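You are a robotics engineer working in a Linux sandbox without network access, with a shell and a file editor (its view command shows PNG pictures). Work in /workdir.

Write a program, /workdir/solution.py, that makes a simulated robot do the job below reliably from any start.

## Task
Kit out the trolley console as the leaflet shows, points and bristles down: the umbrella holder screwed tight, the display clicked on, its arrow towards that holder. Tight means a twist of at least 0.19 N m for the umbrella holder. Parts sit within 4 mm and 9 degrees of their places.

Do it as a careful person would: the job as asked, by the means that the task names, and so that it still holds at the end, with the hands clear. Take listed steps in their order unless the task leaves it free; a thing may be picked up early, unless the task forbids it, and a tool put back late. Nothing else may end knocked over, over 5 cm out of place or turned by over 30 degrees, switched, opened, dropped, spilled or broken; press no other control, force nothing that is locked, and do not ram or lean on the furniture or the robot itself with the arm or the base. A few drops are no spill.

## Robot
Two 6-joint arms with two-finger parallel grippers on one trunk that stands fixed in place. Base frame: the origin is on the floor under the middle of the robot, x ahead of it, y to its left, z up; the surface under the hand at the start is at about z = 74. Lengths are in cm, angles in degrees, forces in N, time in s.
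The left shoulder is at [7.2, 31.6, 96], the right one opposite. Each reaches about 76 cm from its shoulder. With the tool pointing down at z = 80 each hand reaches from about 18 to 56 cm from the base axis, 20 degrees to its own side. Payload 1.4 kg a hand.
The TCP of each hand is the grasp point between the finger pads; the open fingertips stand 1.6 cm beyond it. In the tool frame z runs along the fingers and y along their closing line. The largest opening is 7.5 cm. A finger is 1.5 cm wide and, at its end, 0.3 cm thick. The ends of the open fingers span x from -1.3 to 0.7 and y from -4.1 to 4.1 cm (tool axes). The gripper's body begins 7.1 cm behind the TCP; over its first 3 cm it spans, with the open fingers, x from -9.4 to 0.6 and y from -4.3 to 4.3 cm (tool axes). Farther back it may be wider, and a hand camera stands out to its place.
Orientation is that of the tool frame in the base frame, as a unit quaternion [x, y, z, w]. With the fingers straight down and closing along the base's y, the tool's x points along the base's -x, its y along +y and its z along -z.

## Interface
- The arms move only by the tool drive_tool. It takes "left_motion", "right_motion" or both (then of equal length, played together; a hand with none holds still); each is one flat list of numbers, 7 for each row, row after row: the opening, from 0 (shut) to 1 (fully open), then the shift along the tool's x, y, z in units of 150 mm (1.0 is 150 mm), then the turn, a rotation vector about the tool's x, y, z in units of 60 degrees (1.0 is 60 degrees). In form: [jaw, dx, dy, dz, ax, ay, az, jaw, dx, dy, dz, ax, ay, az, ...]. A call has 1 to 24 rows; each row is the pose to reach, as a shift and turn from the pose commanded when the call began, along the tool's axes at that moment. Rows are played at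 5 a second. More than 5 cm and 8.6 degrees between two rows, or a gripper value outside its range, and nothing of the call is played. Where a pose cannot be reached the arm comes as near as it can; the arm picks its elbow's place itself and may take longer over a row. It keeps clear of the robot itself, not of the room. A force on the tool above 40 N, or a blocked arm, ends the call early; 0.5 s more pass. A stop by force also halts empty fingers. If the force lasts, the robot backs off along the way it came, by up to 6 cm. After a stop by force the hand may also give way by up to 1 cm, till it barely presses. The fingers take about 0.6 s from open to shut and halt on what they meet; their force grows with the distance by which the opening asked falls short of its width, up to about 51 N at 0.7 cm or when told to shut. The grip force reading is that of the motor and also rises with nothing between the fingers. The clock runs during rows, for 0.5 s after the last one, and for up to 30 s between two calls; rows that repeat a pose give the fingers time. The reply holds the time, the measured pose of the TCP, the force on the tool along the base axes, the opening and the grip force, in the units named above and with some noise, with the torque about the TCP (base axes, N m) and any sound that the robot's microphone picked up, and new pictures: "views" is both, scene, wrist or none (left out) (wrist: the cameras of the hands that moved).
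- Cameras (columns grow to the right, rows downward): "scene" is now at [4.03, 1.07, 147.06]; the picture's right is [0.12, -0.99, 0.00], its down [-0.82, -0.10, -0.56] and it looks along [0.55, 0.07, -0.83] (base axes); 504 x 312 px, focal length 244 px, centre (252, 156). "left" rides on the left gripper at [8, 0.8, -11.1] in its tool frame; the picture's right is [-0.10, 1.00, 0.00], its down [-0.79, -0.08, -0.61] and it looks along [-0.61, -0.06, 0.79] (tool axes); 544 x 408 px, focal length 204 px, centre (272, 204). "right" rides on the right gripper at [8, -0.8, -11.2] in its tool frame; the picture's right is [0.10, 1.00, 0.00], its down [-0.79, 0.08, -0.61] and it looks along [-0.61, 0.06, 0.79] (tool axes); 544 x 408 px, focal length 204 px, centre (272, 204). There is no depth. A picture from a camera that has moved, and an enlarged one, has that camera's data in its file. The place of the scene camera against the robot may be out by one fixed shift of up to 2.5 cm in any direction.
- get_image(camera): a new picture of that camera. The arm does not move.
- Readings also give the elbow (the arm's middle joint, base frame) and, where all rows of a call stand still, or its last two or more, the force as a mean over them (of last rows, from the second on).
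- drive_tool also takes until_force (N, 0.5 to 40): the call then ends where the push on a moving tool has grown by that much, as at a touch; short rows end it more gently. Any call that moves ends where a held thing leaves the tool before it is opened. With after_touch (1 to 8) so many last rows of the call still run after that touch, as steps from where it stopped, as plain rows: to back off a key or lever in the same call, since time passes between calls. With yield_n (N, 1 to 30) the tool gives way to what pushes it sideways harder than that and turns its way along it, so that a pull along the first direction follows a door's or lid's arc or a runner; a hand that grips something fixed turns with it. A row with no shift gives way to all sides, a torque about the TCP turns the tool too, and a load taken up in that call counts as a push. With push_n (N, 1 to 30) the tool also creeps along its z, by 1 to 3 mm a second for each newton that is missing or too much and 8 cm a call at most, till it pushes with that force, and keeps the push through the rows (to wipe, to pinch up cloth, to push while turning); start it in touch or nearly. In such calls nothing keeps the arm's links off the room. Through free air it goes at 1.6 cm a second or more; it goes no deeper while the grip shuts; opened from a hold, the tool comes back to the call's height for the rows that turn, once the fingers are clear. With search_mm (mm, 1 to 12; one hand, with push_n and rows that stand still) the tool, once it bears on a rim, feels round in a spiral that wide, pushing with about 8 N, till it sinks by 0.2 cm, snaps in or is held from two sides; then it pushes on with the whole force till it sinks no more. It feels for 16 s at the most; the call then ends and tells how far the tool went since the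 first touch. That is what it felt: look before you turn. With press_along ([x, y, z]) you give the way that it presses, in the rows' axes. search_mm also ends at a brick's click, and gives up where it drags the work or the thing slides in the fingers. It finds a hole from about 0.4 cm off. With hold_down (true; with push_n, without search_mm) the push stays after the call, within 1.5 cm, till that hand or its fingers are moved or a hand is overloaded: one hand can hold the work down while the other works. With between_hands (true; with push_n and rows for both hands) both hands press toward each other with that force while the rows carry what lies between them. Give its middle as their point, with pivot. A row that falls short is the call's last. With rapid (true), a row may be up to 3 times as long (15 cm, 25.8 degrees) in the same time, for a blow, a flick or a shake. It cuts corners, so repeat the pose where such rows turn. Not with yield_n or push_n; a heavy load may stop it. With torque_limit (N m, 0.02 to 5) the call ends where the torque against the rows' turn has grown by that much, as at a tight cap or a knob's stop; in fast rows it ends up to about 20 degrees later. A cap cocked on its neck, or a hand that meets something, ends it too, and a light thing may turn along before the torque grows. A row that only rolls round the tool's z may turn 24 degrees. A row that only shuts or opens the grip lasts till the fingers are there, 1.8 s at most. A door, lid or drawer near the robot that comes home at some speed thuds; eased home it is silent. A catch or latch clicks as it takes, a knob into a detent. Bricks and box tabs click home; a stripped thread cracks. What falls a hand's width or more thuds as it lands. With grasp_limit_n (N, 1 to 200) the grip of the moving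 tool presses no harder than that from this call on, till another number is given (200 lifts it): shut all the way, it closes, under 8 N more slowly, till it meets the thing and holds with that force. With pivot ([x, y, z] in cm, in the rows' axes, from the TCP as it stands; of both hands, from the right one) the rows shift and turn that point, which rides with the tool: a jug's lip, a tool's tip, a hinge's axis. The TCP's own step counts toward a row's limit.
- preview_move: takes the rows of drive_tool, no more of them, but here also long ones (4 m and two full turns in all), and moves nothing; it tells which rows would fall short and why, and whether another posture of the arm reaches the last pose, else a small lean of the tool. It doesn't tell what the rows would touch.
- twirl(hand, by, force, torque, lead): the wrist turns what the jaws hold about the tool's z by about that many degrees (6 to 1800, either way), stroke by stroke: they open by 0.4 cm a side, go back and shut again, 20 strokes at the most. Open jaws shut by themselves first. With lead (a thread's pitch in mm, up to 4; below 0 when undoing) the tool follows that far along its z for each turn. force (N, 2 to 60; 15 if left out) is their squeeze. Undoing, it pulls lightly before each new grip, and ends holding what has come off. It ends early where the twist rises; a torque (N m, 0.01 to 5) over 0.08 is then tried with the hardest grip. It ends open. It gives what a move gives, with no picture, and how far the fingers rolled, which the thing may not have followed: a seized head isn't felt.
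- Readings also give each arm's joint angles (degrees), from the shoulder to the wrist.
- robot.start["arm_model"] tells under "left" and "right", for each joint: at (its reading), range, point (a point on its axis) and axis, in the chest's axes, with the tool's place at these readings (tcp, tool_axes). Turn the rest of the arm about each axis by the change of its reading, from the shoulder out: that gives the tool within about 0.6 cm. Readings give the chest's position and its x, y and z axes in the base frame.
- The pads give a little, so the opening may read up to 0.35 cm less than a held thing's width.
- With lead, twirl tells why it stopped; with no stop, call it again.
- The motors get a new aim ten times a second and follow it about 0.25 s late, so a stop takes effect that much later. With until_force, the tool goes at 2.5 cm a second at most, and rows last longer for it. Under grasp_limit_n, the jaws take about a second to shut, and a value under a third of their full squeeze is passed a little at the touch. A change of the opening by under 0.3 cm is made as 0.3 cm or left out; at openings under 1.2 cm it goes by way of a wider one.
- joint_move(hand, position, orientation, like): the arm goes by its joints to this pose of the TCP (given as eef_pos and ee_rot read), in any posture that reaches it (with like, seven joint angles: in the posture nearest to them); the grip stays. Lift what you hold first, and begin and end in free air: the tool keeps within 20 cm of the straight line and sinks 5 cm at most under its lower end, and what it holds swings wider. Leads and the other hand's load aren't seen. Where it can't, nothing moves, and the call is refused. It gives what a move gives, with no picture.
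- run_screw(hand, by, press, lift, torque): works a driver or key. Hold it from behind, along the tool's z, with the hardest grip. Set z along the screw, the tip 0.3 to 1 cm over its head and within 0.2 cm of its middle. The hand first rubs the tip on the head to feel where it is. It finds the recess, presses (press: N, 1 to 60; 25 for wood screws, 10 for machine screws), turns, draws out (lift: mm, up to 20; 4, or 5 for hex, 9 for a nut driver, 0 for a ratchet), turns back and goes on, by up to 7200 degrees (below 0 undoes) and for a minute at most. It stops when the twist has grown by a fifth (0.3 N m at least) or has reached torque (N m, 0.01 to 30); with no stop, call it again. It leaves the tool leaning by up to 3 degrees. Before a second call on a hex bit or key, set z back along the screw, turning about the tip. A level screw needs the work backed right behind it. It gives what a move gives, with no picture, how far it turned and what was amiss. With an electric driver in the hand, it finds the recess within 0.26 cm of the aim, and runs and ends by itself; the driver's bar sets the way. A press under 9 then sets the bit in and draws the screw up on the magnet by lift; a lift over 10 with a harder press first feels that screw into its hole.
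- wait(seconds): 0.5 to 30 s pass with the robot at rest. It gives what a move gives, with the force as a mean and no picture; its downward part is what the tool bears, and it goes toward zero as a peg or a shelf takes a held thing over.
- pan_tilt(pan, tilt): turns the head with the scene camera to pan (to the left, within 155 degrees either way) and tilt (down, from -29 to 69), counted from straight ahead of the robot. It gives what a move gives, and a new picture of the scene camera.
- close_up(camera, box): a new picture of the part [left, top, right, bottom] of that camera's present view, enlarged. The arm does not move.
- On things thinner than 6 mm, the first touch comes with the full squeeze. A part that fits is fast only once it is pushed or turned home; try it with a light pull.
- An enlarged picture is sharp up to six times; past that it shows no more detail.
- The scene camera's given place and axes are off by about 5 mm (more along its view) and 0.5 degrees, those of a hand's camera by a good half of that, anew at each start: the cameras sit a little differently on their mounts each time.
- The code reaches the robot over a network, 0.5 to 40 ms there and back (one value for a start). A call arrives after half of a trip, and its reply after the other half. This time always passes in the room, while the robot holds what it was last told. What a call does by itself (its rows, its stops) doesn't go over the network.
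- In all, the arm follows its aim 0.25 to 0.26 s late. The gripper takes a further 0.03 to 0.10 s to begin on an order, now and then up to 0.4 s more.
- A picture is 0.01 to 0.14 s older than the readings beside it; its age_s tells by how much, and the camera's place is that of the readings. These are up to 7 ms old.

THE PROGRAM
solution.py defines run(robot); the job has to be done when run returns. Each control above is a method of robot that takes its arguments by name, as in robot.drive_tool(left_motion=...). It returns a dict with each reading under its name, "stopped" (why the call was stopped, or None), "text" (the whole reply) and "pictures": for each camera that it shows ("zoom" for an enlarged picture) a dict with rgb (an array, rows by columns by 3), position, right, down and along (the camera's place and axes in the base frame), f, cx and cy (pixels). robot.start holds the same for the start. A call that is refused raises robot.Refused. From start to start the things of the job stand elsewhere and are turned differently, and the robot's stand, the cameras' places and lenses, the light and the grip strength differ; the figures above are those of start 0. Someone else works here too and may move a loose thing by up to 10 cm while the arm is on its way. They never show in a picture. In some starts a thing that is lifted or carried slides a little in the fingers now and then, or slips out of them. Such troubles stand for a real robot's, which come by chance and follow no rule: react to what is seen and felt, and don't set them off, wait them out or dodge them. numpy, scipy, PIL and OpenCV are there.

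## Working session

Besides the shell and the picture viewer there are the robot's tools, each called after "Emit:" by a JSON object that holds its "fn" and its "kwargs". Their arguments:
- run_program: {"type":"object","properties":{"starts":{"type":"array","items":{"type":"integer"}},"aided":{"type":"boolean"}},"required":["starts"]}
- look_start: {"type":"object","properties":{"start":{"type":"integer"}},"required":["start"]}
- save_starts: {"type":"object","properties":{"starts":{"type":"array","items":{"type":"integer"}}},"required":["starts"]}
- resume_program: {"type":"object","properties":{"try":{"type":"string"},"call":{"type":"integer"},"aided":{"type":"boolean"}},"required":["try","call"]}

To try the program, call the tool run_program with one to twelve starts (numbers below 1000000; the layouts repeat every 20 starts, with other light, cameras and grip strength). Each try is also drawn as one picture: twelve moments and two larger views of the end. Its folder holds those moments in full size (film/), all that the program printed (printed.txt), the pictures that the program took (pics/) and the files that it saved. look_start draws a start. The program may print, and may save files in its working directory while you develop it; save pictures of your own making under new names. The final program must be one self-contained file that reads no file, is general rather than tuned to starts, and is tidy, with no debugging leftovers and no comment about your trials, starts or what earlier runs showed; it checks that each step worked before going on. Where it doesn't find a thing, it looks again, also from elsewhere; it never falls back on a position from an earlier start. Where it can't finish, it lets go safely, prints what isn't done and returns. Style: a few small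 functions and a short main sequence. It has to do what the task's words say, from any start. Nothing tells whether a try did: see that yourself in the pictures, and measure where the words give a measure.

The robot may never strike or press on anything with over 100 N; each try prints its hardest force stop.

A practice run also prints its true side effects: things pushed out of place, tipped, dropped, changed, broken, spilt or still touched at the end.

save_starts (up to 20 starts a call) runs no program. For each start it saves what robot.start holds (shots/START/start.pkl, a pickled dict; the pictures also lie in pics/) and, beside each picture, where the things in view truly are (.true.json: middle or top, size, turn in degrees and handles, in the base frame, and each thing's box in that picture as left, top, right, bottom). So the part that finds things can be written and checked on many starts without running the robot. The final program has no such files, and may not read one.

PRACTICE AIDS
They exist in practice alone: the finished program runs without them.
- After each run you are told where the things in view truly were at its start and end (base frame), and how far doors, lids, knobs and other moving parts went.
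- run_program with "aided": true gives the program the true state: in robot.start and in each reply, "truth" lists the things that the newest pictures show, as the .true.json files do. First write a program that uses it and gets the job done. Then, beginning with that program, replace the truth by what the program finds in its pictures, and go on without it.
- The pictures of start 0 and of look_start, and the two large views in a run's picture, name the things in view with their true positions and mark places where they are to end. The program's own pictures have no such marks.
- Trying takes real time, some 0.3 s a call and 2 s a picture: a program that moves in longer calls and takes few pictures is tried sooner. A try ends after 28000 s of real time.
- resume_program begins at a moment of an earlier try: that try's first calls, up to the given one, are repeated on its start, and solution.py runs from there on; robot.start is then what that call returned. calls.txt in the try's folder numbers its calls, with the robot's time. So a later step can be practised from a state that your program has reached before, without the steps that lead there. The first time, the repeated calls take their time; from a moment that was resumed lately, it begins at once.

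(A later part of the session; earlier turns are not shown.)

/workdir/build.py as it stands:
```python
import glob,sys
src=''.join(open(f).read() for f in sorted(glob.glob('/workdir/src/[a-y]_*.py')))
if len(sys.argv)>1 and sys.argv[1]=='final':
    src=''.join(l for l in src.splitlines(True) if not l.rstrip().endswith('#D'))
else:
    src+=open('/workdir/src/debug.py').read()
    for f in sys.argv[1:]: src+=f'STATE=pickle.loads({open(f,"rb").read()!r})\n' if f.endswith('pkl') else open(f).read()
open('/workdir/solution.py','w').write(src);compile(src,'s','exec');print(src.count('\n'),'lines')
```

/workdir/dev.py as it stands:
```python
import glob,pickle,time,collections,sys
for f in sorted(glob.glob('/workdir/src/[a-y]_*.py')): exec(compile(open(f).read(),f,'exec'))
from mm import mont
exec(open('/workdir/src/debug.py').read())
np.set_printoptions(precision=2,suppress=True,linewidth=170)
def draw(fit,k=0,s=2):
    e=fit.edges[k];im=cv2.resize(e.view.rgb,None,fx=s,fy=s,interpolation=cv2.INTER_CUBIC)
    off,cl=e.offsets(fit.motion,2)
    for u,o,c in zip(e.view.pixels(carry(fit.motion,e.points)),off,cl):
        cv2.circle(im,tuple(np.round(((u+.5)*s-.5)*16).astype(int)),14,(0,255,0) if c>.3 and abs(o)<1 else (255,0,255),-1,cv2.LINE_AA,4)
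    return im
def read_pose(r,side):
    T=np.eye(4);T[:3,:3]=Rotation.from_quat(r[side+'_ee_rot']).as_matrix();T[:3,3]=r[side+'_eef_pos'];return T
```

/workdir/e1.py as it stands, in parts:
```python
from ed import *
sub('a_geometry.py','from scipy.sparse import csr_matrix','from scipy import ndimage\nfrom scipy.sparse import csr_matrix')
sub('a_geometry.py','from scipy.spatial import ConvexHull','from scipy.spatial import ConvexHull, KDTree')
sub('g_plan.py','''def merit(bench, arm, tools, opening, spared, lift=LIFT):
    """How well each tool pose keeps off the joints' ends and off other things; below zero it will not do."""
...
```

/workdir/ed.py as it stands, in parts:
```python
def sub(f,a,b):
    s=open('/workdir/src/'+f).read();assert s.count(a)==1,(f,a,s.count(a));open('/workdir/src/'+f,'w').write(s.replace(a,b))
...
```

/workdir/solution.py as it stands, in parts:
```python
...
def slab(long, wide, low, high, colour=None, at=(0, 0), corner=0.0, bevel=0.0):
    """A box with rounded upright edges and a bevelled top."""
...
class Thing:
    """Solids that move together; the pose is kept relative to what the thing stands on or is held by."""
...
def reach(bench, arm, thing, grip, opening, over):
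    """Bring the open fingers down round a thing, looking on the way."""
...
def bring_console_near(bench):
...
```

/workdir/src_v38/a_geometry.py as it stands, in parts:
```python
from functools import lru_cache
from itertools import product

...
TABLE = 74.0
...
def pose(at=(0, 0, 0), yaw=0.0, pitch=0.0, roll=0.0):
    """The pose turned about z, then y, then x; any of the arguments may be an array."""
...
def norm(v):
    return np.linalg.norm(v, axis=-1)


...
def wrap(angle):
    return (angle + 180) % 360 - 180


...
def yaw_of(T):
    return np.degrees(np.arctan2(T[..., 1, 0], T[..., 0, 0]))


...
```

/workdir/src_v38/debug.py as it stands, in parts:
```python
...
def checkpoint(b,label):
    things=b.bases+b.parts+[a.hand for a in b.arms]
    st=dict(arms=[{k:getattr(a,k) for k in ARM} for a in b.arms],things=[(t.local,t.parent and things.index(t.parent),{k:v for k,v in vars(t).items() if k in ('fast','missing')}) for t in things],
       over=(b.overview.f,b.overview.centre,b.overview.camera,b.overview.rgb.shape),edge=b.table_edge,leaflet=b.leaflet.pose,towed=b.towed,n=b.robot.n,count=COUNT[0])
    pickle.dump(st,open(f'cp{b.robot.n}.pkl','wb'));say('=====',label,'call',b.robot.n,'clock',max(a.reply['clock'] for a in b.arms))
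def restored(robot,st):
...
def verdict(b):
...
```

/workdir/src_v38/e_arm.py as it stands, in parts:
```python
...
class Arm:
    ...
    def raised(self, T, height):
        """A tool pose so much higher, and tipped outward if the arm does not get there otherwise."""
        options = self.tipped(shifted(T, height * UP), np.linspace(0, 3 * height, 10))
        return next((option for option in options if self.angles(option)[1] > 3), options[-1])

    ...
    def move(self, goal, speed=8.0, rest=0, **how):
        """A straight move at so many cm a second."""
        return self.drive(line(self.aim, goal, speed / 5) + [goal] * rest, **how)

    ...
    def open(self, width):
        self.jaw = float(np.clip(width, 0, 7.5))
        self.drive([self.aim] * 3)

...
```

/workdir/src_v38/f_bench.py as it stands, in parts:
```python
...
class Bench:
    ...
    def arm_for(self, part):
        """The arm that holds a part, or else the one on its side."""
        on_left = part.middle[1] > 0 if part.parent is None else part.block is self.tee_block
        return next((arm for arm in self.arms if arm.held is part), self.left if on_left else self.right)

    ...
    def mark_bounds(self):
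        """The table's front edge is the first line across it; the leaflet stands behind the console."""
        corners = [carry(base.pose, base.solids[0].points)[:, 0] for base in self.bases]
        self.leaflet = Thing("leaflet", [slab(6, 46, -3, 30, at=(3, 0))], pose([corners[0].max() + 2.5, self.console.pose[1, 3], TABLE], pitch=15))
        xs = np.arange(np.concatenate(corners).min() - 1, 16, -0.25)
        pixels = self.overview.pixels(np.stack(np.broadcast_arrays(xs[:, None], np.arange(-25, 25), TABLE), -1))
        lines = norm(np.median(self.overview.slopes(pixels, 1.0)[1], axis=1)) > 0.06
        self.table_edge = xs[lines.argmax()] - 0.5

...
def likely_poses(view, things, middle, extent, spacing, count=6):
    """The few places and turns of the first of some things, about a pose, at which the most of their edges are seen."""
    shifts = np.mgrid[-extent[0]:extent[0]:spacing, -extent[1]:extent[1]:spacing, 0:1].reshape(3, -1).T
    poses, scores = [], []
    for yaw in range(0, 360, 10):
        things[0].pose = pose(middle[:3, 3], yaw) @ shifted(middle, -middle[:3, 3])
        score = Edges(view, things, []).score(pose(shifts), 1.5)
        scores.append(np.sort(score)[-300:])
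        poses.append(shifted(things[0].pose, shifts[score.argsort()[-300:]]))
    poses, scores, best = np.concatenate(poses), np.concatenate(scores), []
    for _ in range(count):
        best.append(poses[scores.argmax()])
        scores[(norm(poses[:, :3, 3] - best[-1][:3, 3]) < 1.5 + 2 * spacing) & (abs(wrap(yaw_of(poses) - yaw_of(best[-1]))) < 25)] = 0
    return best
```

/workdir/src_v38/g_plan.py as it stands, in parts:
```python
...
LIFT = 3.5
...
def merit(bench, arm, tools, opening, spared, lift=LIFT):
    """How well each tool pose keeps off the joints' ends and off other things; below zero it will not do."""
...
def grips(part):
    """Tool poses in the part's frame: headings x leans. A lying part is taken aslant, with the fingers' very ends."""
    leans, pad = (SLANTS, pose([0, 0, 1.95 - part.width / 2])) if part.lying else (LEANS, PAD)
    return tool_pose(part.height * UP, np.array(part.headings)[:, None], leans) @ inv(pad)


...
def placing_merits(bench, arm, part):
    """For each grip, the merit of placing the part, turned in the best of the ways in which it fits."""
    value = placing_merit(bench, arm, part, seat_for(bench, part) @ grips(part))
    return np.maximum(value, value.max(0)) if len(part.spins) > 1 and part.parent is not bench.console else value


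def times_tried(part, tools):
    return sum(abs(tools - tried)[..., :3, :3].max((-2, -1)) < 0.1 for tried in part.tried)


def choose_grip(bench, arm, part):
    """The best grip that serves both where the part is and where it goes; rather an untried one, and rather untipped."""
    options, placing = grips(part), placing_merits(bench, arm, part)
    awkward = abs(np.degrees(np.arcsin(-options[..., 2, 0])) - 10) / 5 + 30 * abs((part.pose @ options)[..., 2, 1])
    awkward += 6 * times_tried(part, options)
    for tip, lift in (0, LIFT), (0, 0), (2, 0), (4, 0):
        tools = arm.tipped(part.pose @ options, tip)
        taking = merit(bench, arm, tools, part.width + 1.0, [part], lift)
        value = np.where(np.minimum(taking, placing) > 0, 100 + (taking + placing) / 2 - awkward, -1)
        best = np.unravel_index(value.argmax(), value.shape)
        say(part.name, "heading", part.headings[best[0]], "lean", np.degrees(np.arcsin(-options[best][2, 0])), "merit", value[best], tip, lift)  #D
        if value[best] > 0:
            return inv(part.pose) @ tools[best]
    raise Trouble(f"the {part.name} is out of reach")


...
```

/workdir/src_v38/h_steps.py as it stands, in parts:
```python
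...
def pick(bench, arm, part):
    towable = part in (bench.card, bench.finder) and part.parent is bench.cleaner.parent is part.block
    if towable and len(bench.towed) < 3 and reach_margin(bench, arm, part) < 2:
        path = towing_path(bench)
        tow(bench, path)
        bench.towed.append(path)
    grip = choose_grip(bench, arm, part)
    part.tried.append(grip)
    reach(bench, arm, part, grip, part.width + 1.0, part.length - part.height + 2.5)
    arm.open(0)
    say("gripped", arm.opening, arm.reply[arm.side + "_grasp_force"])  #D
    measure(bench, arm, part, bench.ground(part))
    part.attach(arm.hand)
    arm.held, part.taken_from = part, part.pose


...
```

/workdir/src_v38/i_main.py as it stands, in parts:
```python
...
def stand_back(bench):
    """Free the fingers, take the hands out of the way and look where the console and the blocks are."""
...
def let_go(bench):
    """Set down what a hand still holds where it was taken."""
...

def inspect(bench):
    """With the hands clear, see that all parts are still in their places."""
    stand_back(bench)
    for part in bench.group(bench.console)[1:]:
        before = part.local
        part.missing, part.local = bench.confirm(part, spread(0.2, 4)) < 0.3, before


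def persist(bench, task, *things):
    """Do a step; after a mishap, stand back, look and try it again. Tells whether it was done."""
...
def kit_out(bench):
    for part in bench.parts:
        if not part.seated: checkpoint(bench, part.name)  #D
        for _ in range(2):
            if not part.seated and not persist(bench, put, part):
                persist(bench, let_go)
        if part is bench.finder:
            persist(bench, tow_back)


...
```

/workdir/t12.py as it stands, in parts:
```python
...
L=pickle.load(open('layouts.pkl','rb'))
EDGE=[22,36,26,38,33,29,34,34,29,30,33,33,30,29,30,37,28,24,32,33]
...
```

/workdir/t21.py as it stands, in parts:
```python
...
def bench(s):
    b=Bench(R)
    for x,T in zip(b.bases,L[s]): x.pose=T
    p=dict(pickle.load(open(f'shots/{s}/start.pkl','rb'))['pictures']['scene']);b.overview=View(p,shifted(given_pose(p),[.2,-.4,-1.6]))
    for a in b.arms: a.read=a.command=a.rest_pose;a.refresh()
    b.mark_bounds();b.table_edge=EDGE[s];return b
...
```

```bash
cd /workdir && cat ed.py && python3 - <<'E'
from ed import *
sub('g_plan.py','''def choose_grip(bench, arm, part):
    """The best grip that serves both where the part is and where it goes; rather an untried one, and rather untipped."""
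    options, placing = grips(part), placing_merits(bench, arm, part)
''','''def choose_grip(bench, arm, part, placing):
    """The best grip on a part, given the grips' merits where it goes; rather an untried one, and rather untipped."""
    options = grips(part)
''')
sub('g_plan.py','''def times_tried(''','''def homing_merits(bench, arm, part, options):
    """Poses in which a part may stand where it waited, and their merits for each grip: the less turned, the better."""
    yaws = np.arange(-90, 91, 15)
    homes = part.block.pose @ part.home @ pose(yaw=yaws)
    able = merit(bench, arm, homes @ options[..., None, :, :], part.width + 1.0, [part]) > 0
    return homes, np.where(able, 100 - abs(yaws), -1)


def times_tried(''')
sub('h_steps.py','''    grip = choose_grip(bench, arm, part)
    part.tried.append(grip)
''','''    grasp(bench, arm, part, choose_grip(bench, arm, part, placing_merits(bench, arm, part)))


def grasp(bench, arm, part, grip):
    part.tried.append(grip)
''')
sub('i_main.py','''def inspect(bench):''','''def start_afresh(bench, part):
    """Empty the hands, and stand a part that was dropped in an awkward spot where it waited."""
    if part.parent is None and not part.missing and not part.lying:
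        arm = bench.arm_for(part)
        grip = choose_grip(bench, arm, part, homing_merits(bench, arm, part, grips(part))[1].max(-1))
        homes, value = homing_merits(bench, arm, part, grip)
        grasp(bench, arm, part, grip)
        part.taken_from = homes[value.argmax()]
        arm.move(arm.raised(arm.aim, LIFT), speed=4)
    let_go(bench)


def inspect(bench):''')
sub('i_main.py','''                persist(bench, let_go)''','''                persist(bench, start_afresh, part)''')
E
cat src/exp6.py; python3 build.py runs/038_start84/cp251.pkl src/exp6.py
```

```text
def sub(f,a,b):
    s=open('/workdir/src/'+f).read();assert s.count(a)==1,(f,a,s.count(a));open('/workdir/src/'+f,'w').write(s.replace(a,b))
def cut(f,a,b,new):
    s=open('/workdir/src/'+f).read();i=s.index(a);j=s.index(b,i) if b else len(s);open('/workdir/src/'+f,'w').write(s[:i]+new+s[j:])
@guarded
def run(robot):
    b=restored(robot,STATE)
    part=next(p for p in b.parts if not p.seated)
    checkpoint(b,part.name)
    print(persist(b,put,part))
1681 lines
```

```bash
cd /workdir && cat > src/exp9.py <<'E'
@guarded
def run(robot):
    b=restored(robot,STATE)
    part=next(p for p in b.parts if not p.seated)
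    checkpoint(b,part.name)
    for _ in range(2):
        if not part.seated and not persist(b, put, part):
            persist(b, start_afresh, part)
    stand_back(b);print(part.seated);verdict(b)
E
python3 build.py runs/038_start84/cp251.pkl src/exp9.py
```

```text
1684 lines
```

Emit:
{"fn": "resume_program", "kwargs": {"try": "038_start84", "call": 251, "aided": true}}

```text
start 84: the program ran to its end; ended at 456 s after 76 calls; force stops 0; side effects: none; picture: runs/040_start84/film.png
truly, at the start (base frame, cm): trolley console middle [60.4, -5.0, 76.4], turned -166.0 degrees; match ball middle [64.7, 14.8, 78.0], turned -178.0 degrees; match ball middle [64.3, 27.2, 78.0], turned -128.0 degrees; match ball middle [64.5, 21.0, 78.0], turned -78.0 degrees; long tee middle [47.5, 27.0, 77.9], turned -88.0 degrees; long tee middle [47.8, 18.2, 77.9], turned -88.0 degrees; long tee middle [48.0, 13.8, 77.9], turned -88.0 degrees; long tee middle [52.1, 22.8, 77.9], turned -88.0 degrees; short tee middle [47.6, 22.6, 77.1], turned -88.0 degrees; short tee middle [52.0, 27.2, 77.1], turned -88.0 degrees; score pencil middle [52.2, 18.5, 78.9], turned -88.0 degrees; marker pen middle [52.5, 14.0, 79.2], turned -88.0 degrees; marker chip middle [57.9, 16.4, 76.4], turned -88.0 degrees; marker chip middle [57.5, 25.4, 76.4], turned -88.0 degrees; pitch fork middle [38.3, -25.4, 78.2], turned -89.0 degrees; groove cleaner middle [38.3, -30.4, 78.9], turned -89.0 degrees
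truly, at the end (base frame, cm): trolley console middle [43.8, -5.2, 76.4], turned -95.0 degrees; match ball middle [64.7, 14.8, 78.0], turned -178.0 degrees; match ball middle [64.3, 27.2, 78.0], turned -128.0 degrees; match ball middle [64.5, 21.0, 78.0], turned -78.0 degrees; long tee middle [47.5, 27.0, 77.9], turned -88.0 degrees; long tee middle [47.8, 18.2, 77.9], turned -88.0 degrees; long tee middle [48.0, 13.8, 77.9], turned -88.0 degrees; long tee middle [52.1, 22.8, 77.9], turned -88.0 degrees; short tee middle [47.6, 22.6, 77.1], turned -88.0 degrees; short tee middle [52.0, 27.2, 77.1], turned -88.0 degrees; score pencil middle [52.2, 18.5, 78.9], turned -88.0 degrees; marker pen middle [52.5, 14.0, 79.2], turned -88.0 degrees; marker chip middle [57.9, 16.4, 76.4], turned -88.0 degrees; marker chip middle [57.5, 25.4, 76.4], turned -88.0 degrees; pitch fork middle [38.3, -25.4, 78.2], turned -89.0 degrees; groove cleaner middle [38.2, -30.4, 78.9], turned -91.0 degrees
```

```bash
cd /workdir && W=140 ./lg 84 040 | grep -v -E "merit -1|refind|\] look|route" | head -70; ls runs/040_start84/pics | tail -3
```

```text
===== display call 252 clock 393.20
Trouble: the display is out of reach
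Trouble: the display is out of reach
Trouble: the display is out of reach
Trouble: the display is out of reach
display heading 0 lean 8.00 merit 161.35 0 3.50
 wider .94 .83
 [63] waiting display .94 92 [-.07 -.02 .02 -.06 -.11 -.68]
 reach 2.00 [.11 .01 -.03 .21 -.08 -.19] [-.5 -.1 1.9]
 reach 0 [.13 .04 .11 -.34 -.42 -.37] [-1.9 .5 1.5]
gripped 4.31 55.80
 [66] display .84 223 [-.03 . -.05 -.27 .02 .06]
 [68] seated display .06 155 [. -.01 -.12 .67 -.09 .18]
 [69] raised display .06 170 [. -.01 -.08 1.25 -.07 .07]
 [70] raised display .07 164 [-. . -. -.09 -.17 .14]
 [71] raised display .12 164 [.01 . .06 -.06 2.06 .23]
 [72] confirm display .91 185 [-.08 -.02 -.03 .94 .65 .06]
display heading 90 lean 15.00 merit 121.61 0 3.50
 [74] waiting display .91 132 [.01 -.01 . . -. .15]
 reach 2.00 [.02 -.13 -.03 .37 .17 .31] [.4 -.5 .7]
 reach 0 [.05 -.03 .04 .09 .27 .1] [1.4 -.4 .7]
gripped 4.31 56.10
 [77] display .73 303 [-.07 -.04 .07 .23 .03 -.23]
lifted 4.31 [.7 .2 -2.1] [-.02 .06 -.07]
hover -.51 [20.13 36.71 99.23 33.94 4.66 23.81]
 [80] display .67 263 [.02 .02 .04 .13 .06 .18]
 [82] display .62 244 [. -. . -.01 .11 -.05]
 peck 0 [. -.]
 step [-.03 -.01 -.04 .01 .15 -.12] .20 [-.6 1.1 1.4]
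 step [-.02 -.04 -.27 .01 .15 -.12] .20 [-.2 .2 .2]
 step [-. .01 -.44 .01 .15 -.12] .19 [-4.1 -.6 6.9]
 step [-.03 -.03 -.54 -.33 .14 -.11] .62 [-2.7 .2 12.1]
 TEXT 312 heard: snap
 step [.01 -.07 -.66 -.11 .27 -.21] 1.26 [-1.2 .2 15.1]
 [84] seated display .66 315 [.02 -.04 .11 -.57 -.1 -.28]
 [85] raised display .66 317 [.02 -.06 -.57 -.45 -.18 -.3]
 [86] raised display .40 324 [-.01 -.14 -.76 3.67 -.62 -.03]
 [87] raised display .21 320 [-.03 -.05 -.55 5.14 -1.83 -.33]
True
VERDICT ? ? ? ? ? ? ? ? ? ? ? ? ? ? ? ? ? ? ?
real 73.14 cpu 7.98 pics 42
 
365_scene.png
366_zoom.json
366_zoom.png
```

View /workdir/runs/040_start84/film.png

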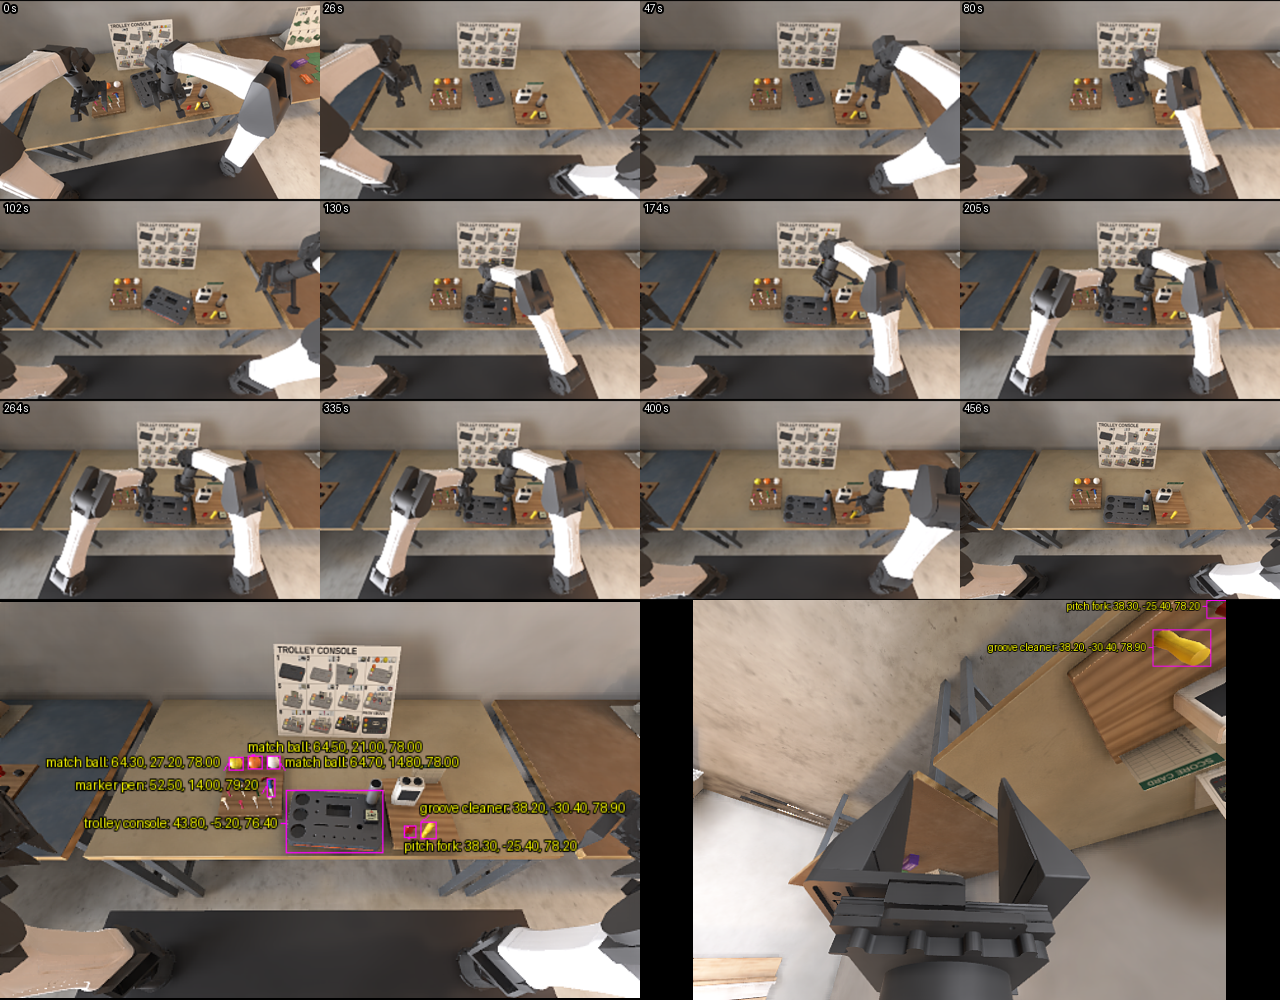

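```bash
cd /workdir && for d in runs/02[5-9]_* runs/03*_*; do t=$(grep -h "^Trouble" $d/printed.txt | sort | uniq -c | sed 's/  */ /g; s/Trouble: //' | tr '\n' ';' | cut -c1-200); [ -n "$t" ] && echo "$(basename $d) $t"; done; python3 build.py final; python3 -m pyflakes solution.py 2>&1 | head; awk 'length>130' solution.py | wc -l; grep -n -E "#" solution.py | grep -v -e "-----"
```

```text
025_start43  184 the console is not to be seen; 3 the short tee 1 is out of reach; 13 things are not where they were;
025_start45  1 row 1 steps farther than a row can; nothing moved;
025_start46  1 the short tee 1 does not go in;
025_start52  1 things are not where they were;
028_start43  4 the short tee 1 does not sit right;
029_start43  4 the short tee 1 does not sit right;
030_start43  3 the console is not to be seen; 1 things are not where they were;
031_start52  3 the console is not to be seen; 1 things are not where they were;
036_start55  1 the arm was stopped on its way; 19 the console is not to be seen; 8 the score card is out of reach; 1 things are not where they were;
036_start56  8 the laser finder is not where it was; 2 things are not where they were;
036_start58  1 things are not where they were;
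037_start103  16 the gear block cannot be towed; 4 the place of the laser finder is out of reach; 8 the score card is out of reach;
038_start84  1 the arm was stopped on its way; 7 the display is out of reach;
038_start94  1 the score pencil is not where it was; 15 the score pencil is out of reach;
039_start126  1 the score card does not go in;
1577 lines
python3.13: No module named pyflakes
2
14:GIVE = 0.011  # cm by which a hand gives way to a newton, unseen by the readings
15:WRIST_GIVE = np.array([0, 0, 0, 5.7, 5.7, 5.7])  # degrees for a N m
16:TIGHT = 0.45  # N m as read, which includes the wrist's own friction
671:        if abs(self.force[2]) < 4:  # a free arm rests near its command, the record of which stops put out of step
941:EASY_REACH = 40.5, -3.0, -95.0  # x, y and yaw of the console that suit both arms' joints best
942:TRAIL = 37.0  # a block that is pulled by one end follows like a trailer of this length
1091:# the console's walls that can be pinched: the place, the heading along the wall, and its thickness
```

```bash
cd /workdir && cat > t41.py <<'E'
import re,glob,numpy as np
for f in sorted(glob.glob('runs/0[1-4]*/printed.txt')):
    last={};part='';drag=False;o=[]
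    for l in open(f):
        if l.startswith('====='): part=' '.join(l.split()[1:3])
        if l.startswith(' drag'): last={k:v for k,v in last.items() if k=='tee block'}
        m=re.match(r'\s*refind (.*?) (\d\.\d+) \[(.*?)\] (\S+)',l)
        if m and float(m[2])>.44:
            p=np.array(m[3].split(),float)
            if m[1] in last and np.linalg.norm(p-last[m[1]])>1.5: o.append(f'{part}:{m[1]} {np.linalg.norm(p-last[m[1]]):.1f}')
            last[m[1]]=p
        m=re.match(r'\s*\[\d+\] waiting (.*?) (\d\.\d+) \d+ \[(.*?)\]',l)
        if m:
            x=np.array(m[3].split(),float)
            if np.linalg.norm(x[:2])>.8 or float(m[2])<.35: o.append(f'W {m[1]} {m[2]} {np.linalg.norm(x[:2]):.1f}')
    if o: print(f[5:-12],o[:5])
E
python3 t41.py
```

```text
019_start20 ['W pitch fork 0.23 0.0', 'W pitch fork 0.25 0.0', 'W pitch fork 0.21 0.0', 'W pitch fork 0.29 0.0']
019_start23 ['W pitch fork 0.14 0.0', 'W pitch fork 0.15 0.0', 'W pitch fork 0.15 0.0', 'W pitch fork 0.14 0.0']
019_start32 ['W pitch fork 0.21 0.0', 'W pitch fork 0.18 0.0', 'W pitch fork 0.18 0.0', 'W pitch fork 0.18 0.0']
021_start27 ['W score card 0.33 0.0']
021_start38 ['W display 0.26 0.0', 'W display 0.25 0.0', 'W display 0.25 0.1']
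024_start30 ['short tee:console 4.3', 'short tee:console 2.0']
036_start56 [':console 5.2']
038_start84 ['W display 0.87 1.2']
```

```bash
cd /workdir && W=130 ./lg 56 036 | grep -v -E "^ drag|route" | sed -n '14,50p'; echo ......; W=130 ./lg 58 036 | grep -B6 -A8 "^Trouble"
```

```text
 [8] look .71 1000 [-.2 .08 .39 -.14 -.03 .05]
pinch left 1.10 [-9.86 8.2] 24 [40.5 3.] -95.00
 [9] look .81 930 [-.32 -.27 -.2 .01 -.29 .13]
 [10] waiting console .90 517 [. -. -. . -. .01]
 reach 3 [.11 .01 .04 .09 .06 .06] [8. -7.4 -1.5]
 [11] look .80 893 [-.03 -.01 -.1 -.09 -.08 .]
 reach 0 [.05 .07 -.02 .14 .13 .07] [5. -4.6 -1.1]
 refind console .83 [38.14 4.52] -108.05
 refind gear block .75 [54.61 -22.97] -95.75
 refind tee block .78 [51.24 39.66] -55.84
pinch left 4.60 [.25 6.48] 4 [40.5 3.] -87.50
 [12] look .33 1017 [-.16 -.17 .04 -.19 .06 -.3]
Trouble: things are not where they were
 TRUTH trolley console [43.5, 6.1, 76.4] -108.00 0
 refind console .79 [43. 6.31] -107.41
 refind gear block .75 [54.61 -22.96] -95.73
 refind tee block .79 [51.24 39.66] -55.85
pinch left 4.60 [.25 6.48] 4 [40.5 3.] -87.50
 [13] look .85 838 [-.05 .03 . -.09 .26 .2]
 [14] waiting console .88 609 [. -. . . . -.01]
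 reach 3 [-.04 -.01 -.1 .03 -.04 .02] [.3 . 1.1]
 [15] look .83 804 [.01 .02 .01 -.06 .06 -.03]
 reach 0 [-.05 -.02 .06 .17 .04 .11] [6.9 -4.6 -1.]
 refind console .82 [40.82 3.42] -87.82
 refind gear block .75 [54.61 -22.97] -95.74
 refind tee block .78 [51.24 39.66] -55.84
===== umbrella holder call 98 clock 202.70
umbrella holder heading 120 lean 8.00 merit 129.40
 [16] look .69 1211 [.06 -.32 .03 -.03 -.15 .01]
 [17] look .60 681 [.03 . -.03 .06 -.23 .1]
 wider .58 .62
 [18] waiting umbrella holder .62 453 [.08 -.09 . -. -. .33]
 [19] look .67 635 [.05 -.26 -.08 -.06 .12 .21]
 reach 3.01 [.09 .38 .18 -.11 -.04 .08] [6.1 .5 1.2]
 reach 3.01 [.01 .03 -.01 .04 -.33 .04] [-4.9 . -.5]
 [20] look .64 660 [.05 -.09 .04 -.11 .1 .12]
 reach 0 [-.08 . -.12 .12 -.41 -.04] [2.3 -.5 .8]
......
 [7] fingers .91 304 [.12 .09 -.91 -.02 -.01 -.13]
 [8] look .81 707 [-.44 -.06 .72 -.09 -.02 .07]
route 1 42.42 [3.5 3.5 3.5 3.5 3.5 3.5 3.5 3.5 3.5 3.5]
pinch left 4.60 [.75 6.48] 5 [53.75 -1.5] 107.50
route 1 69.14 [3.5 3.5 3.5 3.5 3.5 3.5 3.5 3.5 2.92 2.5]
 [9] look .15 606 [-.14 -.27 -.77 -.45 .08 .02]
Trouble: things are not where they were
 TRUTH trolley console [60.5, -2.4, 76.4] 78.00 0
route 1 68.20 [3.5 3.5 3.5 3.5 3.5 3.5 3.5 3.5 3.5 3.5]
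 refind console .89 [60.53 -2.87] 78.16
 refind gear block .76 [48.92 -32.75] -78.33
 refind tee block .81 [54.35 27.36] -105.59
pinch right 4.60 [-. 6.48] 7 [53.75 -3.] 107.50
route 1 69.76 [3.5 3.5 3.5 3.5 3.5 3.5 3.5 3.5 3.1 2.76]
 [10] look .88 712 [-.1 .24 -.08 .09 -.35 -.13]
```

```bash
cd /workdir && python3 - <<'E'
from ed import *
sub('i_main.py','''    """Empty the hands, and stand a part that was dropped in an awkward spot where it waited."""''','''    """Stand a held or awkwardly dropped part where it waited, and see that the console is within reach."""''')
sub('i_main.py','''        arm.move(arm.raised(arm.aim, LIFT), speed=4)
    let_go(bench)
''','''        arm.move(arm.raised(arm.aim, LIFT), speed=4)
    let_go(bench)
    bring_console_near(bench)
''')
sub('a_geometry.py','''from functools import lru_cache
''','''"""Kit out the golf trolley console in the order of its leaflet.

Each thing is a shape model whose edges are fitted to the pictures. The same fits show where the hands truly are,
so each arm learns how its readings err. The console is first slid to where both arms reach it. Then each part is
taken, measured in the fingers, lowered into its place by feel, and looked at again.
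"""
from functools import lru_cache
''')
sub('f_bench.py','''        self.leaflet = Thing("leaflet", [slab(6, 46, -3, 30, at=(3, 0))], pose([corners[0].max() + 2.5, self.console.pose[1, 3], TABLE], pitch=15))
''','''        behind = pose([corners[0].max() + 2.5, self.console.pose[1, 3], TABLE], pitch=15)
        self.leaflet = Thing("leaflet", [slab(6, 46, -3, 30, at=(3, 0))], behind)
''')
sub('f_bench.py','''        scores[(norm(poses[:, :3, 3] - best[-1][:3, 3]) < 1.5 + 2 * spacing) & (abs(wrap(yaw_of(poses) - yaw_of(best[-1]))) < 25)] = 0
''','''        near = norm(poses[:, :3, 3] - best[-1][:3, 3]) < 1.5 + 2 * spacing
        scores[near & (abs(wrap(yaw_of(poses) - yaw_of(best[-1]))) < 25)] = 0
''')
E
python3 build.py final; python3 - <<'E'
import ast,collections,re
src=open('/workdir/solution.py').read();t=ast.parse(src)
loads=collections.Counter(n.id for n in ast.walk(t) if isinstance(n,ast.Name) and isinstance(n.ctx,ast.Load))
attrs=collections.Counter(n.attr for n in ast.walk(t) if isinstance(n,ast.Attribute) and isinstance(n.ctx,ast.Load))
defs=set()
for n in ast.walk(t):
    if isinstance(n,(ast.FunctionDef,ast.ClassDef)):
        defs.add(n.name)
        if not loads[n.name] and not attrs[n.name]: print('unused def',n.name)
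    if isinstance(n,ast.alias):
        defs.add(n.asname or n.name)
        if not loads[n.asname or n.name]: print('unused import',n.name)
    if isinstance(n,ast.Name) and isinstance(n.ctx,ast.Store):
        defs.add(n.id)
        if not loads[n.id] and n.id!='_': print('unused name',n.id)
    if isinstance(n,ast.arg): defs.add(n.arg)
    if isinstance(n,ast.ExceptHandler): defs.add(n.name)
    if isinstance(n,ast.Attribute) and isinstance(n.ctx,ast.Store) and not attrs[n.attr]: print('unused attr',n.attr)
    if isinstance(n,ast.FunctionDef):
        l={m.id for m in ast.walk(n) if isinstance(m,ast.Name) and isinstance(m.ctx,ast.Load)}
        for m in ast.walk(n):
            v=m.id if isinstance(m,ast.Name) else m.arg if isinstance(m,ast.arg) else None
            if v and v not in l and v not in('_',): print('  unused local',n.name,v)
        if n.end_lineno-n.lineno>24: print('long',n.name,n.end_lineno-n.lineno)
import builtins
print('undefined',[k for k in loads if k not in defs and not hasattr(builtins,k)])
E
awk 'length>120{print FILENAME":"FNR": "length": "$0}' src/[a-y]_*.py | grep -v '#D$'
```

```text
1586 lines
long route 26
long next_drag 33
unused def run
  unused local __init__ self
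unused name NEARBY
unused name missing
unused name play
unused attr count
unused attr count
unused attr display
undefined []
src/b_shapes.py:61: 121:     return Solid(np.vstack([np.c_[at[0] + r * np.cos(a), at[1] + r * np.sin(a), z + 0 * a] for r, z in profile]), colour)
src/b_shapes.py:86: 126:         grid = np.mgrid[tuple(map(slice, solid.points.min(0), solid.points.max(0) + spacing, [spacing] * 3))].reshape(3, -1).T
src/c_kit.py:62: 123:     return [turned([(0.35, 0), (0.62, 0.3), (0.62, 6.28)], WHITE), turned([(0.66, 6.28), (0.66, 9.26), (0.58, 9.6)], BLUE)]
src/d_vision.py:165: 124:         A seventh unknown lets all edges swell by a pixel or so, so that a thin thing's width is not taken for its distance.
src/e_arm.py:107: 123:         change = np.array([step_between(self.pose, self.frames(q, self.errors + e / 1e3)[-1]) * 1e3 for e in np.eye(15)]).T
src/f_bench.py:56: 124:         fit = Fit([view], things, self.besides(things), base.pose, spread(shift * FLAT + self.height_doubt * UP, turn * UP))
src/g_plan.py:41: 121:     floor = np.minimum(clearance([b for b in bench.bases if b not in spared], points, 1), points[..., 2].min(-1) - TABLE)
src/g_plan.py:66: 122:     """From 0 to 1, how well the scene camera sees a point past the hand, and from another side than the hand's camera."""
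src/g_plan.py:69: 123:     room = np.min([solid.distance(ray.reshape(-1, 3), 3) for solid in gripper_solids(1.0)[6:8]], 0).reshape(ray.shape[:-1])
src/g_plan.py:118: 127:     points = [gripper_points(round(arm.opening if load else arm.jaw), 1.2)] + [carry(part.local, part.points) for part in load]
src/g_plan.py:178: 124:     """For each pose of a base, its distance from other things on the table and how far it keeps behind the table's edge."""
src/g_plan.py:242: 125:         if pinchable(bench, arm, bench.console.pose[None] @ grip, width)[0] and slack_at(arm, bench.console.pose @ grip) > 6:
src/g_plan.py:265: 123:         margins = np.array([reach_margin(bench, arm, part) for part in (bench.card, bench.finder) if part.parent is block])
src/h_steps.py:42: 129:         wider = Fit(two_views(bench, arm, thing, bench.ground(thing)), things, bench.besides(things), thing.pose, 3 * thing.play)
src/h_steps.py:182: 129:         arm.move(arm.braced(upright(seat, height) @ inv(part.local), (push > 3) * min(push + 2, 18)), speed=2 if freely else 0.8)
```

```bash
cd /workdir && cat t36.py t12.py; python3 - <<'E'
from t21 import *
for s in range(20):
    print(s,f'edge {EDGE[s]:.1f}',*[f'| {T[0,3]-EDGE[s]:5.1f} {T[1,3]:6.1f} {yaw_of(T):5.0f}' for T in L[s]], f'| rel y {L[s][1][1,3]-L[s][0][1,3]:.1f} {L[s][2][1,3]-L[s][0][1,3]:.1f}')
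E
```

```text
from t27 import *
import glob
ERR=[[a['errors'] for a in pickle.load(open(f,'rb'))['arms']] for d in sorted(glob.glob('runs/02[5]_*')+glob.glob('runs/036_*')) for f in sorted(glob.glob(d+'/cp*.pkl'),key=os.path.getmtime)[-1:]]
if __name__=='__main__':
  print(len(ERR),np.std([e[1] for e in ERR],0))
  for s in eval(sys.argv[1]):
    b=bench(s%20);t=time.time();rng=np.random.default_rng(s)
    for a,e in zip(b.arms,ERR[rng.integers(len(ERR))]): a.errors=e.copy();a.refresh()
    d=rng.uniform(-1.2,1.2,3)*FLAT
    for x in b.bases+[b.leaflet]: x.pose=shifted(x.pose,d)
    b.table_edge+=d[0]+.8
    o=sim(b,rng);t=time.time()
    print(s,o[-1].split('>')[-1] if o else '',len(o),*feas(b),f'{time.time()-t:.0f}s',flush=True)
from dev import *
L=pickle.load(open('layouts.pkl','rb'))
EDGE=[22,36,26,38,33,29,34,34,29,30,33,33,30,29,30,37,28,24,32,33]
def slack(side,T):
    q,b=joints(side,T);return np.minimum(q-JOINT_RANGE[:,0],JOINT_RANGE[:,1]-q).min(-1)-100*b
R=np.arange(0,360,20)
spec=[('holder','right',(10.6,5.8,12),R,[0,10,20,30]),('display','right',(10.4,.4,5.5),[0,90,180,270],[0,10,20,30]),('card','right',(1.4,7,13.5),[0,180],[0,10,20,30,40]),('finder','right',(1,2.2,12.5),[0,180],[0,10,20,30,40]),
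('fork','right',(11.2,-6,10.5),[0,90,180,270],[0,10,20,30,40]),('pen','left',(-5.5,5,12.5),R,[10,20,30,40]),('chip','left',(2.2,-3,7.8),[0,180],[0,10,20,30,40]),('chip2','left',(-3.8,-3,7.8),[0,180],[0,10,20,30,40]),('tee','left',(8.5,-6.6,9.5),R,[10,20,30,40]),('tee0','left',(-5.5,-6.6,11),R,[10,20,30,40])]
def ease(C):
    out=[]
    for n,side,at,hs,ls in spec:
        h,l=[a.ravel() for a in np.meshgrid(hs,ls)]
        out.append(np.minimum(slack(side,C[:,None]@tool_pose(at,h,l)),22-.5*l).max(1))
    return np.array(out).T
rim=slab(27,17.55,0,.1,corner=2.2).edge_points[::14]+[0,0,1];blk=slab(19,24,-50,50)
if __name__=='__main__':
  print('   ',' '.join(f'{y:4d}' for y in range(-180,180,15)))
  for s in range(20):
    c,g,t=L[s];G=np.mgrid[EDGE[s]+8:EDGE[s]+24:1.5,c[1,3]-9:c[1,3]+12:1.5,-180:180:15].reshape(3,-1)
    C=pose(np.c_[G[0],G[1],G[0]*0+74],G[2]);P=carry(C,rim)
    d=np.min([blk.distance(carry(inv(b),P.reshape(-1,3)),3).reshape(len(C),-1).min(1) for b in (g,t)],0)
    ok=(d>.3)&(P[...,0].min(1)>EDGE[s]-1);e=ease(C[ok]).min(1)
    print(f'{s:3d}',' '.join(('*' if abs(wrap(y-yaw_of(c)))<=7.5 else ' ')+f'{e[G[2][ok]==y].max(initial=-99):3.0f}' for y in range(-180,180,15)))
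0 edge 22.0 |  32.5   10.0   -90 |  28.2  -20.8   -62 |  24.7   38.2   -76 | rel y -30.8 28.2
1 edge 36.0 |  23.0    1.9  -156 |  18.5  -27.5   -88 |  17.8   33.2   -93 | rel y -29.4 31.3
2 edge 26.0 |  18.1    1.9     9 |  18.5  -28.5  -113 |  15.8   26.7   -94 | rel y -30.4 24.8
3 edge 38.0 |  26.1   -7.3  -162 |  18.9  -36.0   -81 |  16.2   19.3   -98 | rel y -28.7 26.6
4 edge 33.0 |  27.4   -5.0  -166 |  14.1  -30.7   -89 |  23.8   20.8   -88 | rel y -25.7 25.8
5 edge 29.0 |  23.0   -3.8    -5 |  16.8  -29.1  -103 |  26.9   20.0   -97 | rel y -25.3 23.8
6 edge 34.0 |  30.2   -3.8    95 |  28.8  -32.4  -108 |  16.7   29.0  -123 | rel y -28.6 32.8
7 edge 34.0 |  26.7   -6.4   104 |  25.6  -38.4  -115 |  15.1   23.2   -90 | rel y -32.0 29.6
8 edge 29.0 |  23.7    2.4   -87 |  16.3  -27.3   -67 |  18.8   31.6   -91 | rel y -29.7 29.2
9 edge 30.0 |  30.2   -2.2    90 |  20.2  -32.8   -73 |  25.7   29.0  -119 | rel y -30.6 31.2
10 edge 33.0 |  25.0   -0.3   158 |  28.0  -32.1   -80 |  21.4   29.4   -70 | rel y -31.8 29.7
11 edge 33.0 |  21.4   10.5    52 |  31.0  -21.1   -86 |  19.6   39.5   -85 | rel y -31.6 29.0
12 edge 30.0 |  22.1  -15.9  -150 |  28.4  -42.8   -86 |  24.1   17.3   -62 | rel y -26.9 33.2
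13 edge 29.0 |  22.5   -0.7    40 |  17.0  -31.9   -76 |  21.1   26.9   -96 | rel y -31.2 27.6
14 edge 30.0 |  19.6  -18.5  -169 |  14.6  -44.0   -94 |  22.4   13.7  -116 | rel y -25.5 32.2
15 edge 37.0 |  28.5   -4.0   -20 |  24.9  -31.3   -89 |  18.6   27.2   -86 | rel y -27.3 31.2
16 edge 28.0 |  22.7    3.9    89 |  26.7  -23.2   -96 |  24.0   39.3   -56 | rel y -27.1 35.4
17 edge 24.0 |  25.5    0.1     0 |  18.6  -34.8  -111 |  15.8   22.6   -89 | rel y -34.9 22.5
18 edge 32.0 |  22.2   -0.9    80 |  16.8  -32.3   -78 |  22.3   27.8  -106 | rel y -31.4 28.7
19 edge 33.0 |  24.4   -6.3  -168 |  24.1  -32.5   -96 |  20.5   25.5  -103 | rel y -26.2 31.8
```

```bash
cd /workdir && cat t27.py dev.py
```

```text
from t21 import *
import resource
def sim(b,rng):
    o=[]
    for k in range(7):
        r=next_drag(b)
        if r is None: break
        arm,g,w,path=r
        room=table_room(b,b.console,path,b.leaflet)
        b.console.pose=path[-1]@pose(rng.normal(0,.3,3)*FLAT,rng.normal(0,1.2))
        T=b.console.pose
        o.append(f'{arm.side[0]}{w:.0f}/{lean(g):.0f}({g[0,3]:.0f},{g[1,3]:.0f}) n{len(path)} r{room[0].min():.1f} i{room[1].min():.0f}>({T[0,3]:.0f},{T[1,3]:.0f},{yaw_of(T):.0f})')
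    return o
def tg(b,P,o):
    try: g=towing_grip(b,P);o.append(f'h{yaw_of(g)+180:.0f}/{lean(g):.0f}')
    except Trouble: o.append('NOTOW')
    b.gear_block.pose=P[-1]@pose(np.random.normal(0,.25,3)*FLAT,np.random.normal(0,1.5))
def feas(b):
    o=[];G=b.gear_block.pose
    for p in b.parts:
        a=b.arm_for(p)
        for k in range(3):
            if p in (b.card,b.finder) and o.count('tow')<3 and reach_margin(b,a,p)<2:
                P=towing_path(b);tg(b,P,o);b.towed.append(P);o.append('tow')
            try: g=choose_grip(b,a,p)
            except Trouble: g=None
            if g is not None: break
        if g is not None and (slack_at(a,p.pose@g)<2 or abs(g[2,1])>.01): o.append(f'({p.name} r{57*g[2,1]:.0f} {slack_at(a,p.pose@g):.0f} {slack_at(a,p.pose@g,0):.0f} tip {gap_between(p.pose@g,a.raised(p.pose@g,LIFT))[1]:.0f})')
        if g is None: o.append('NO '+p.name)
        p.parent,p.local=b.console,p.place
        while p is b.finder and b.towed: tg(b,np.array([b.gear_block.pose,*b.towed.pop()[-2::-1]]),o)
    return o
def displace(b,rng,base):
    for k in range(200):
        a=rng.uniform(0,6.28);T=shifted(base.pose,rng.uniform(4,10)*np.array([np.cos(a),np.sin(a),0]))@pose(yaw=rng.uniform(-20,20))
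        r,i=table_room(b,base,T[None],b.leaflet)
        if r[0]>0.3 and i[0]>0: base.pose=T;return
if __name__=='__main__':
  for s in eval(sys.argv[1]):
    b=bench(s%20);t=time.time();rng=np.random.default_rng(s)
    if s>=20: displace(b,rng,b.bases[s//1000])
    T=b.console.pose
    o=sim(b,rng)
    print(s,f'({T[0,3]:.0f},{T[1,3]:.0f},{yaw_of(T):.0f}) {time.time()-t:.0f}s',resource.getrusage(0).ru_maxrss//1024,*o,*feas(b),flush=True)
import glob,pickle,time,collections,sys
for f in sorted(glob.glob('/workdir/src/[a-y]_*.py')): exec(compile(open(f).read(),f,'exec'))
from mm import mont
exec(open('/workdir/src/debug.py').read())
np.set_printoptions(precision=2,suppress=True,linewidth=170)
def draw(fit,k=0,s=2):
    e=fit.edges[k];im=cv2.resize(e.view.rgb,None,fx=s,fy=s,interpolation=cv2.INTER_CUBIC)
    off,cl=e.offsets(fit.motion,2)
    for u,o,c in zip(e.view.pixels(carry(fit.motion,e.points)),off,cl):
        cv2.circle(im,tuple(np.round(((u+.5)*s-.5)*16).astype(int)),14,(0,255,0) if c>.3 and abs(o)<1 else (255,0,255),-1,cv2.LINE_AA,4)
    return im
def read_pose(r,side):
    T=np.eye(4);T[:3,:3]=Rotation.from_quat(r[side+'_ee_rot']).as_matrix();T[:3,3]=r[side+'_eef_pos'];return T
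```

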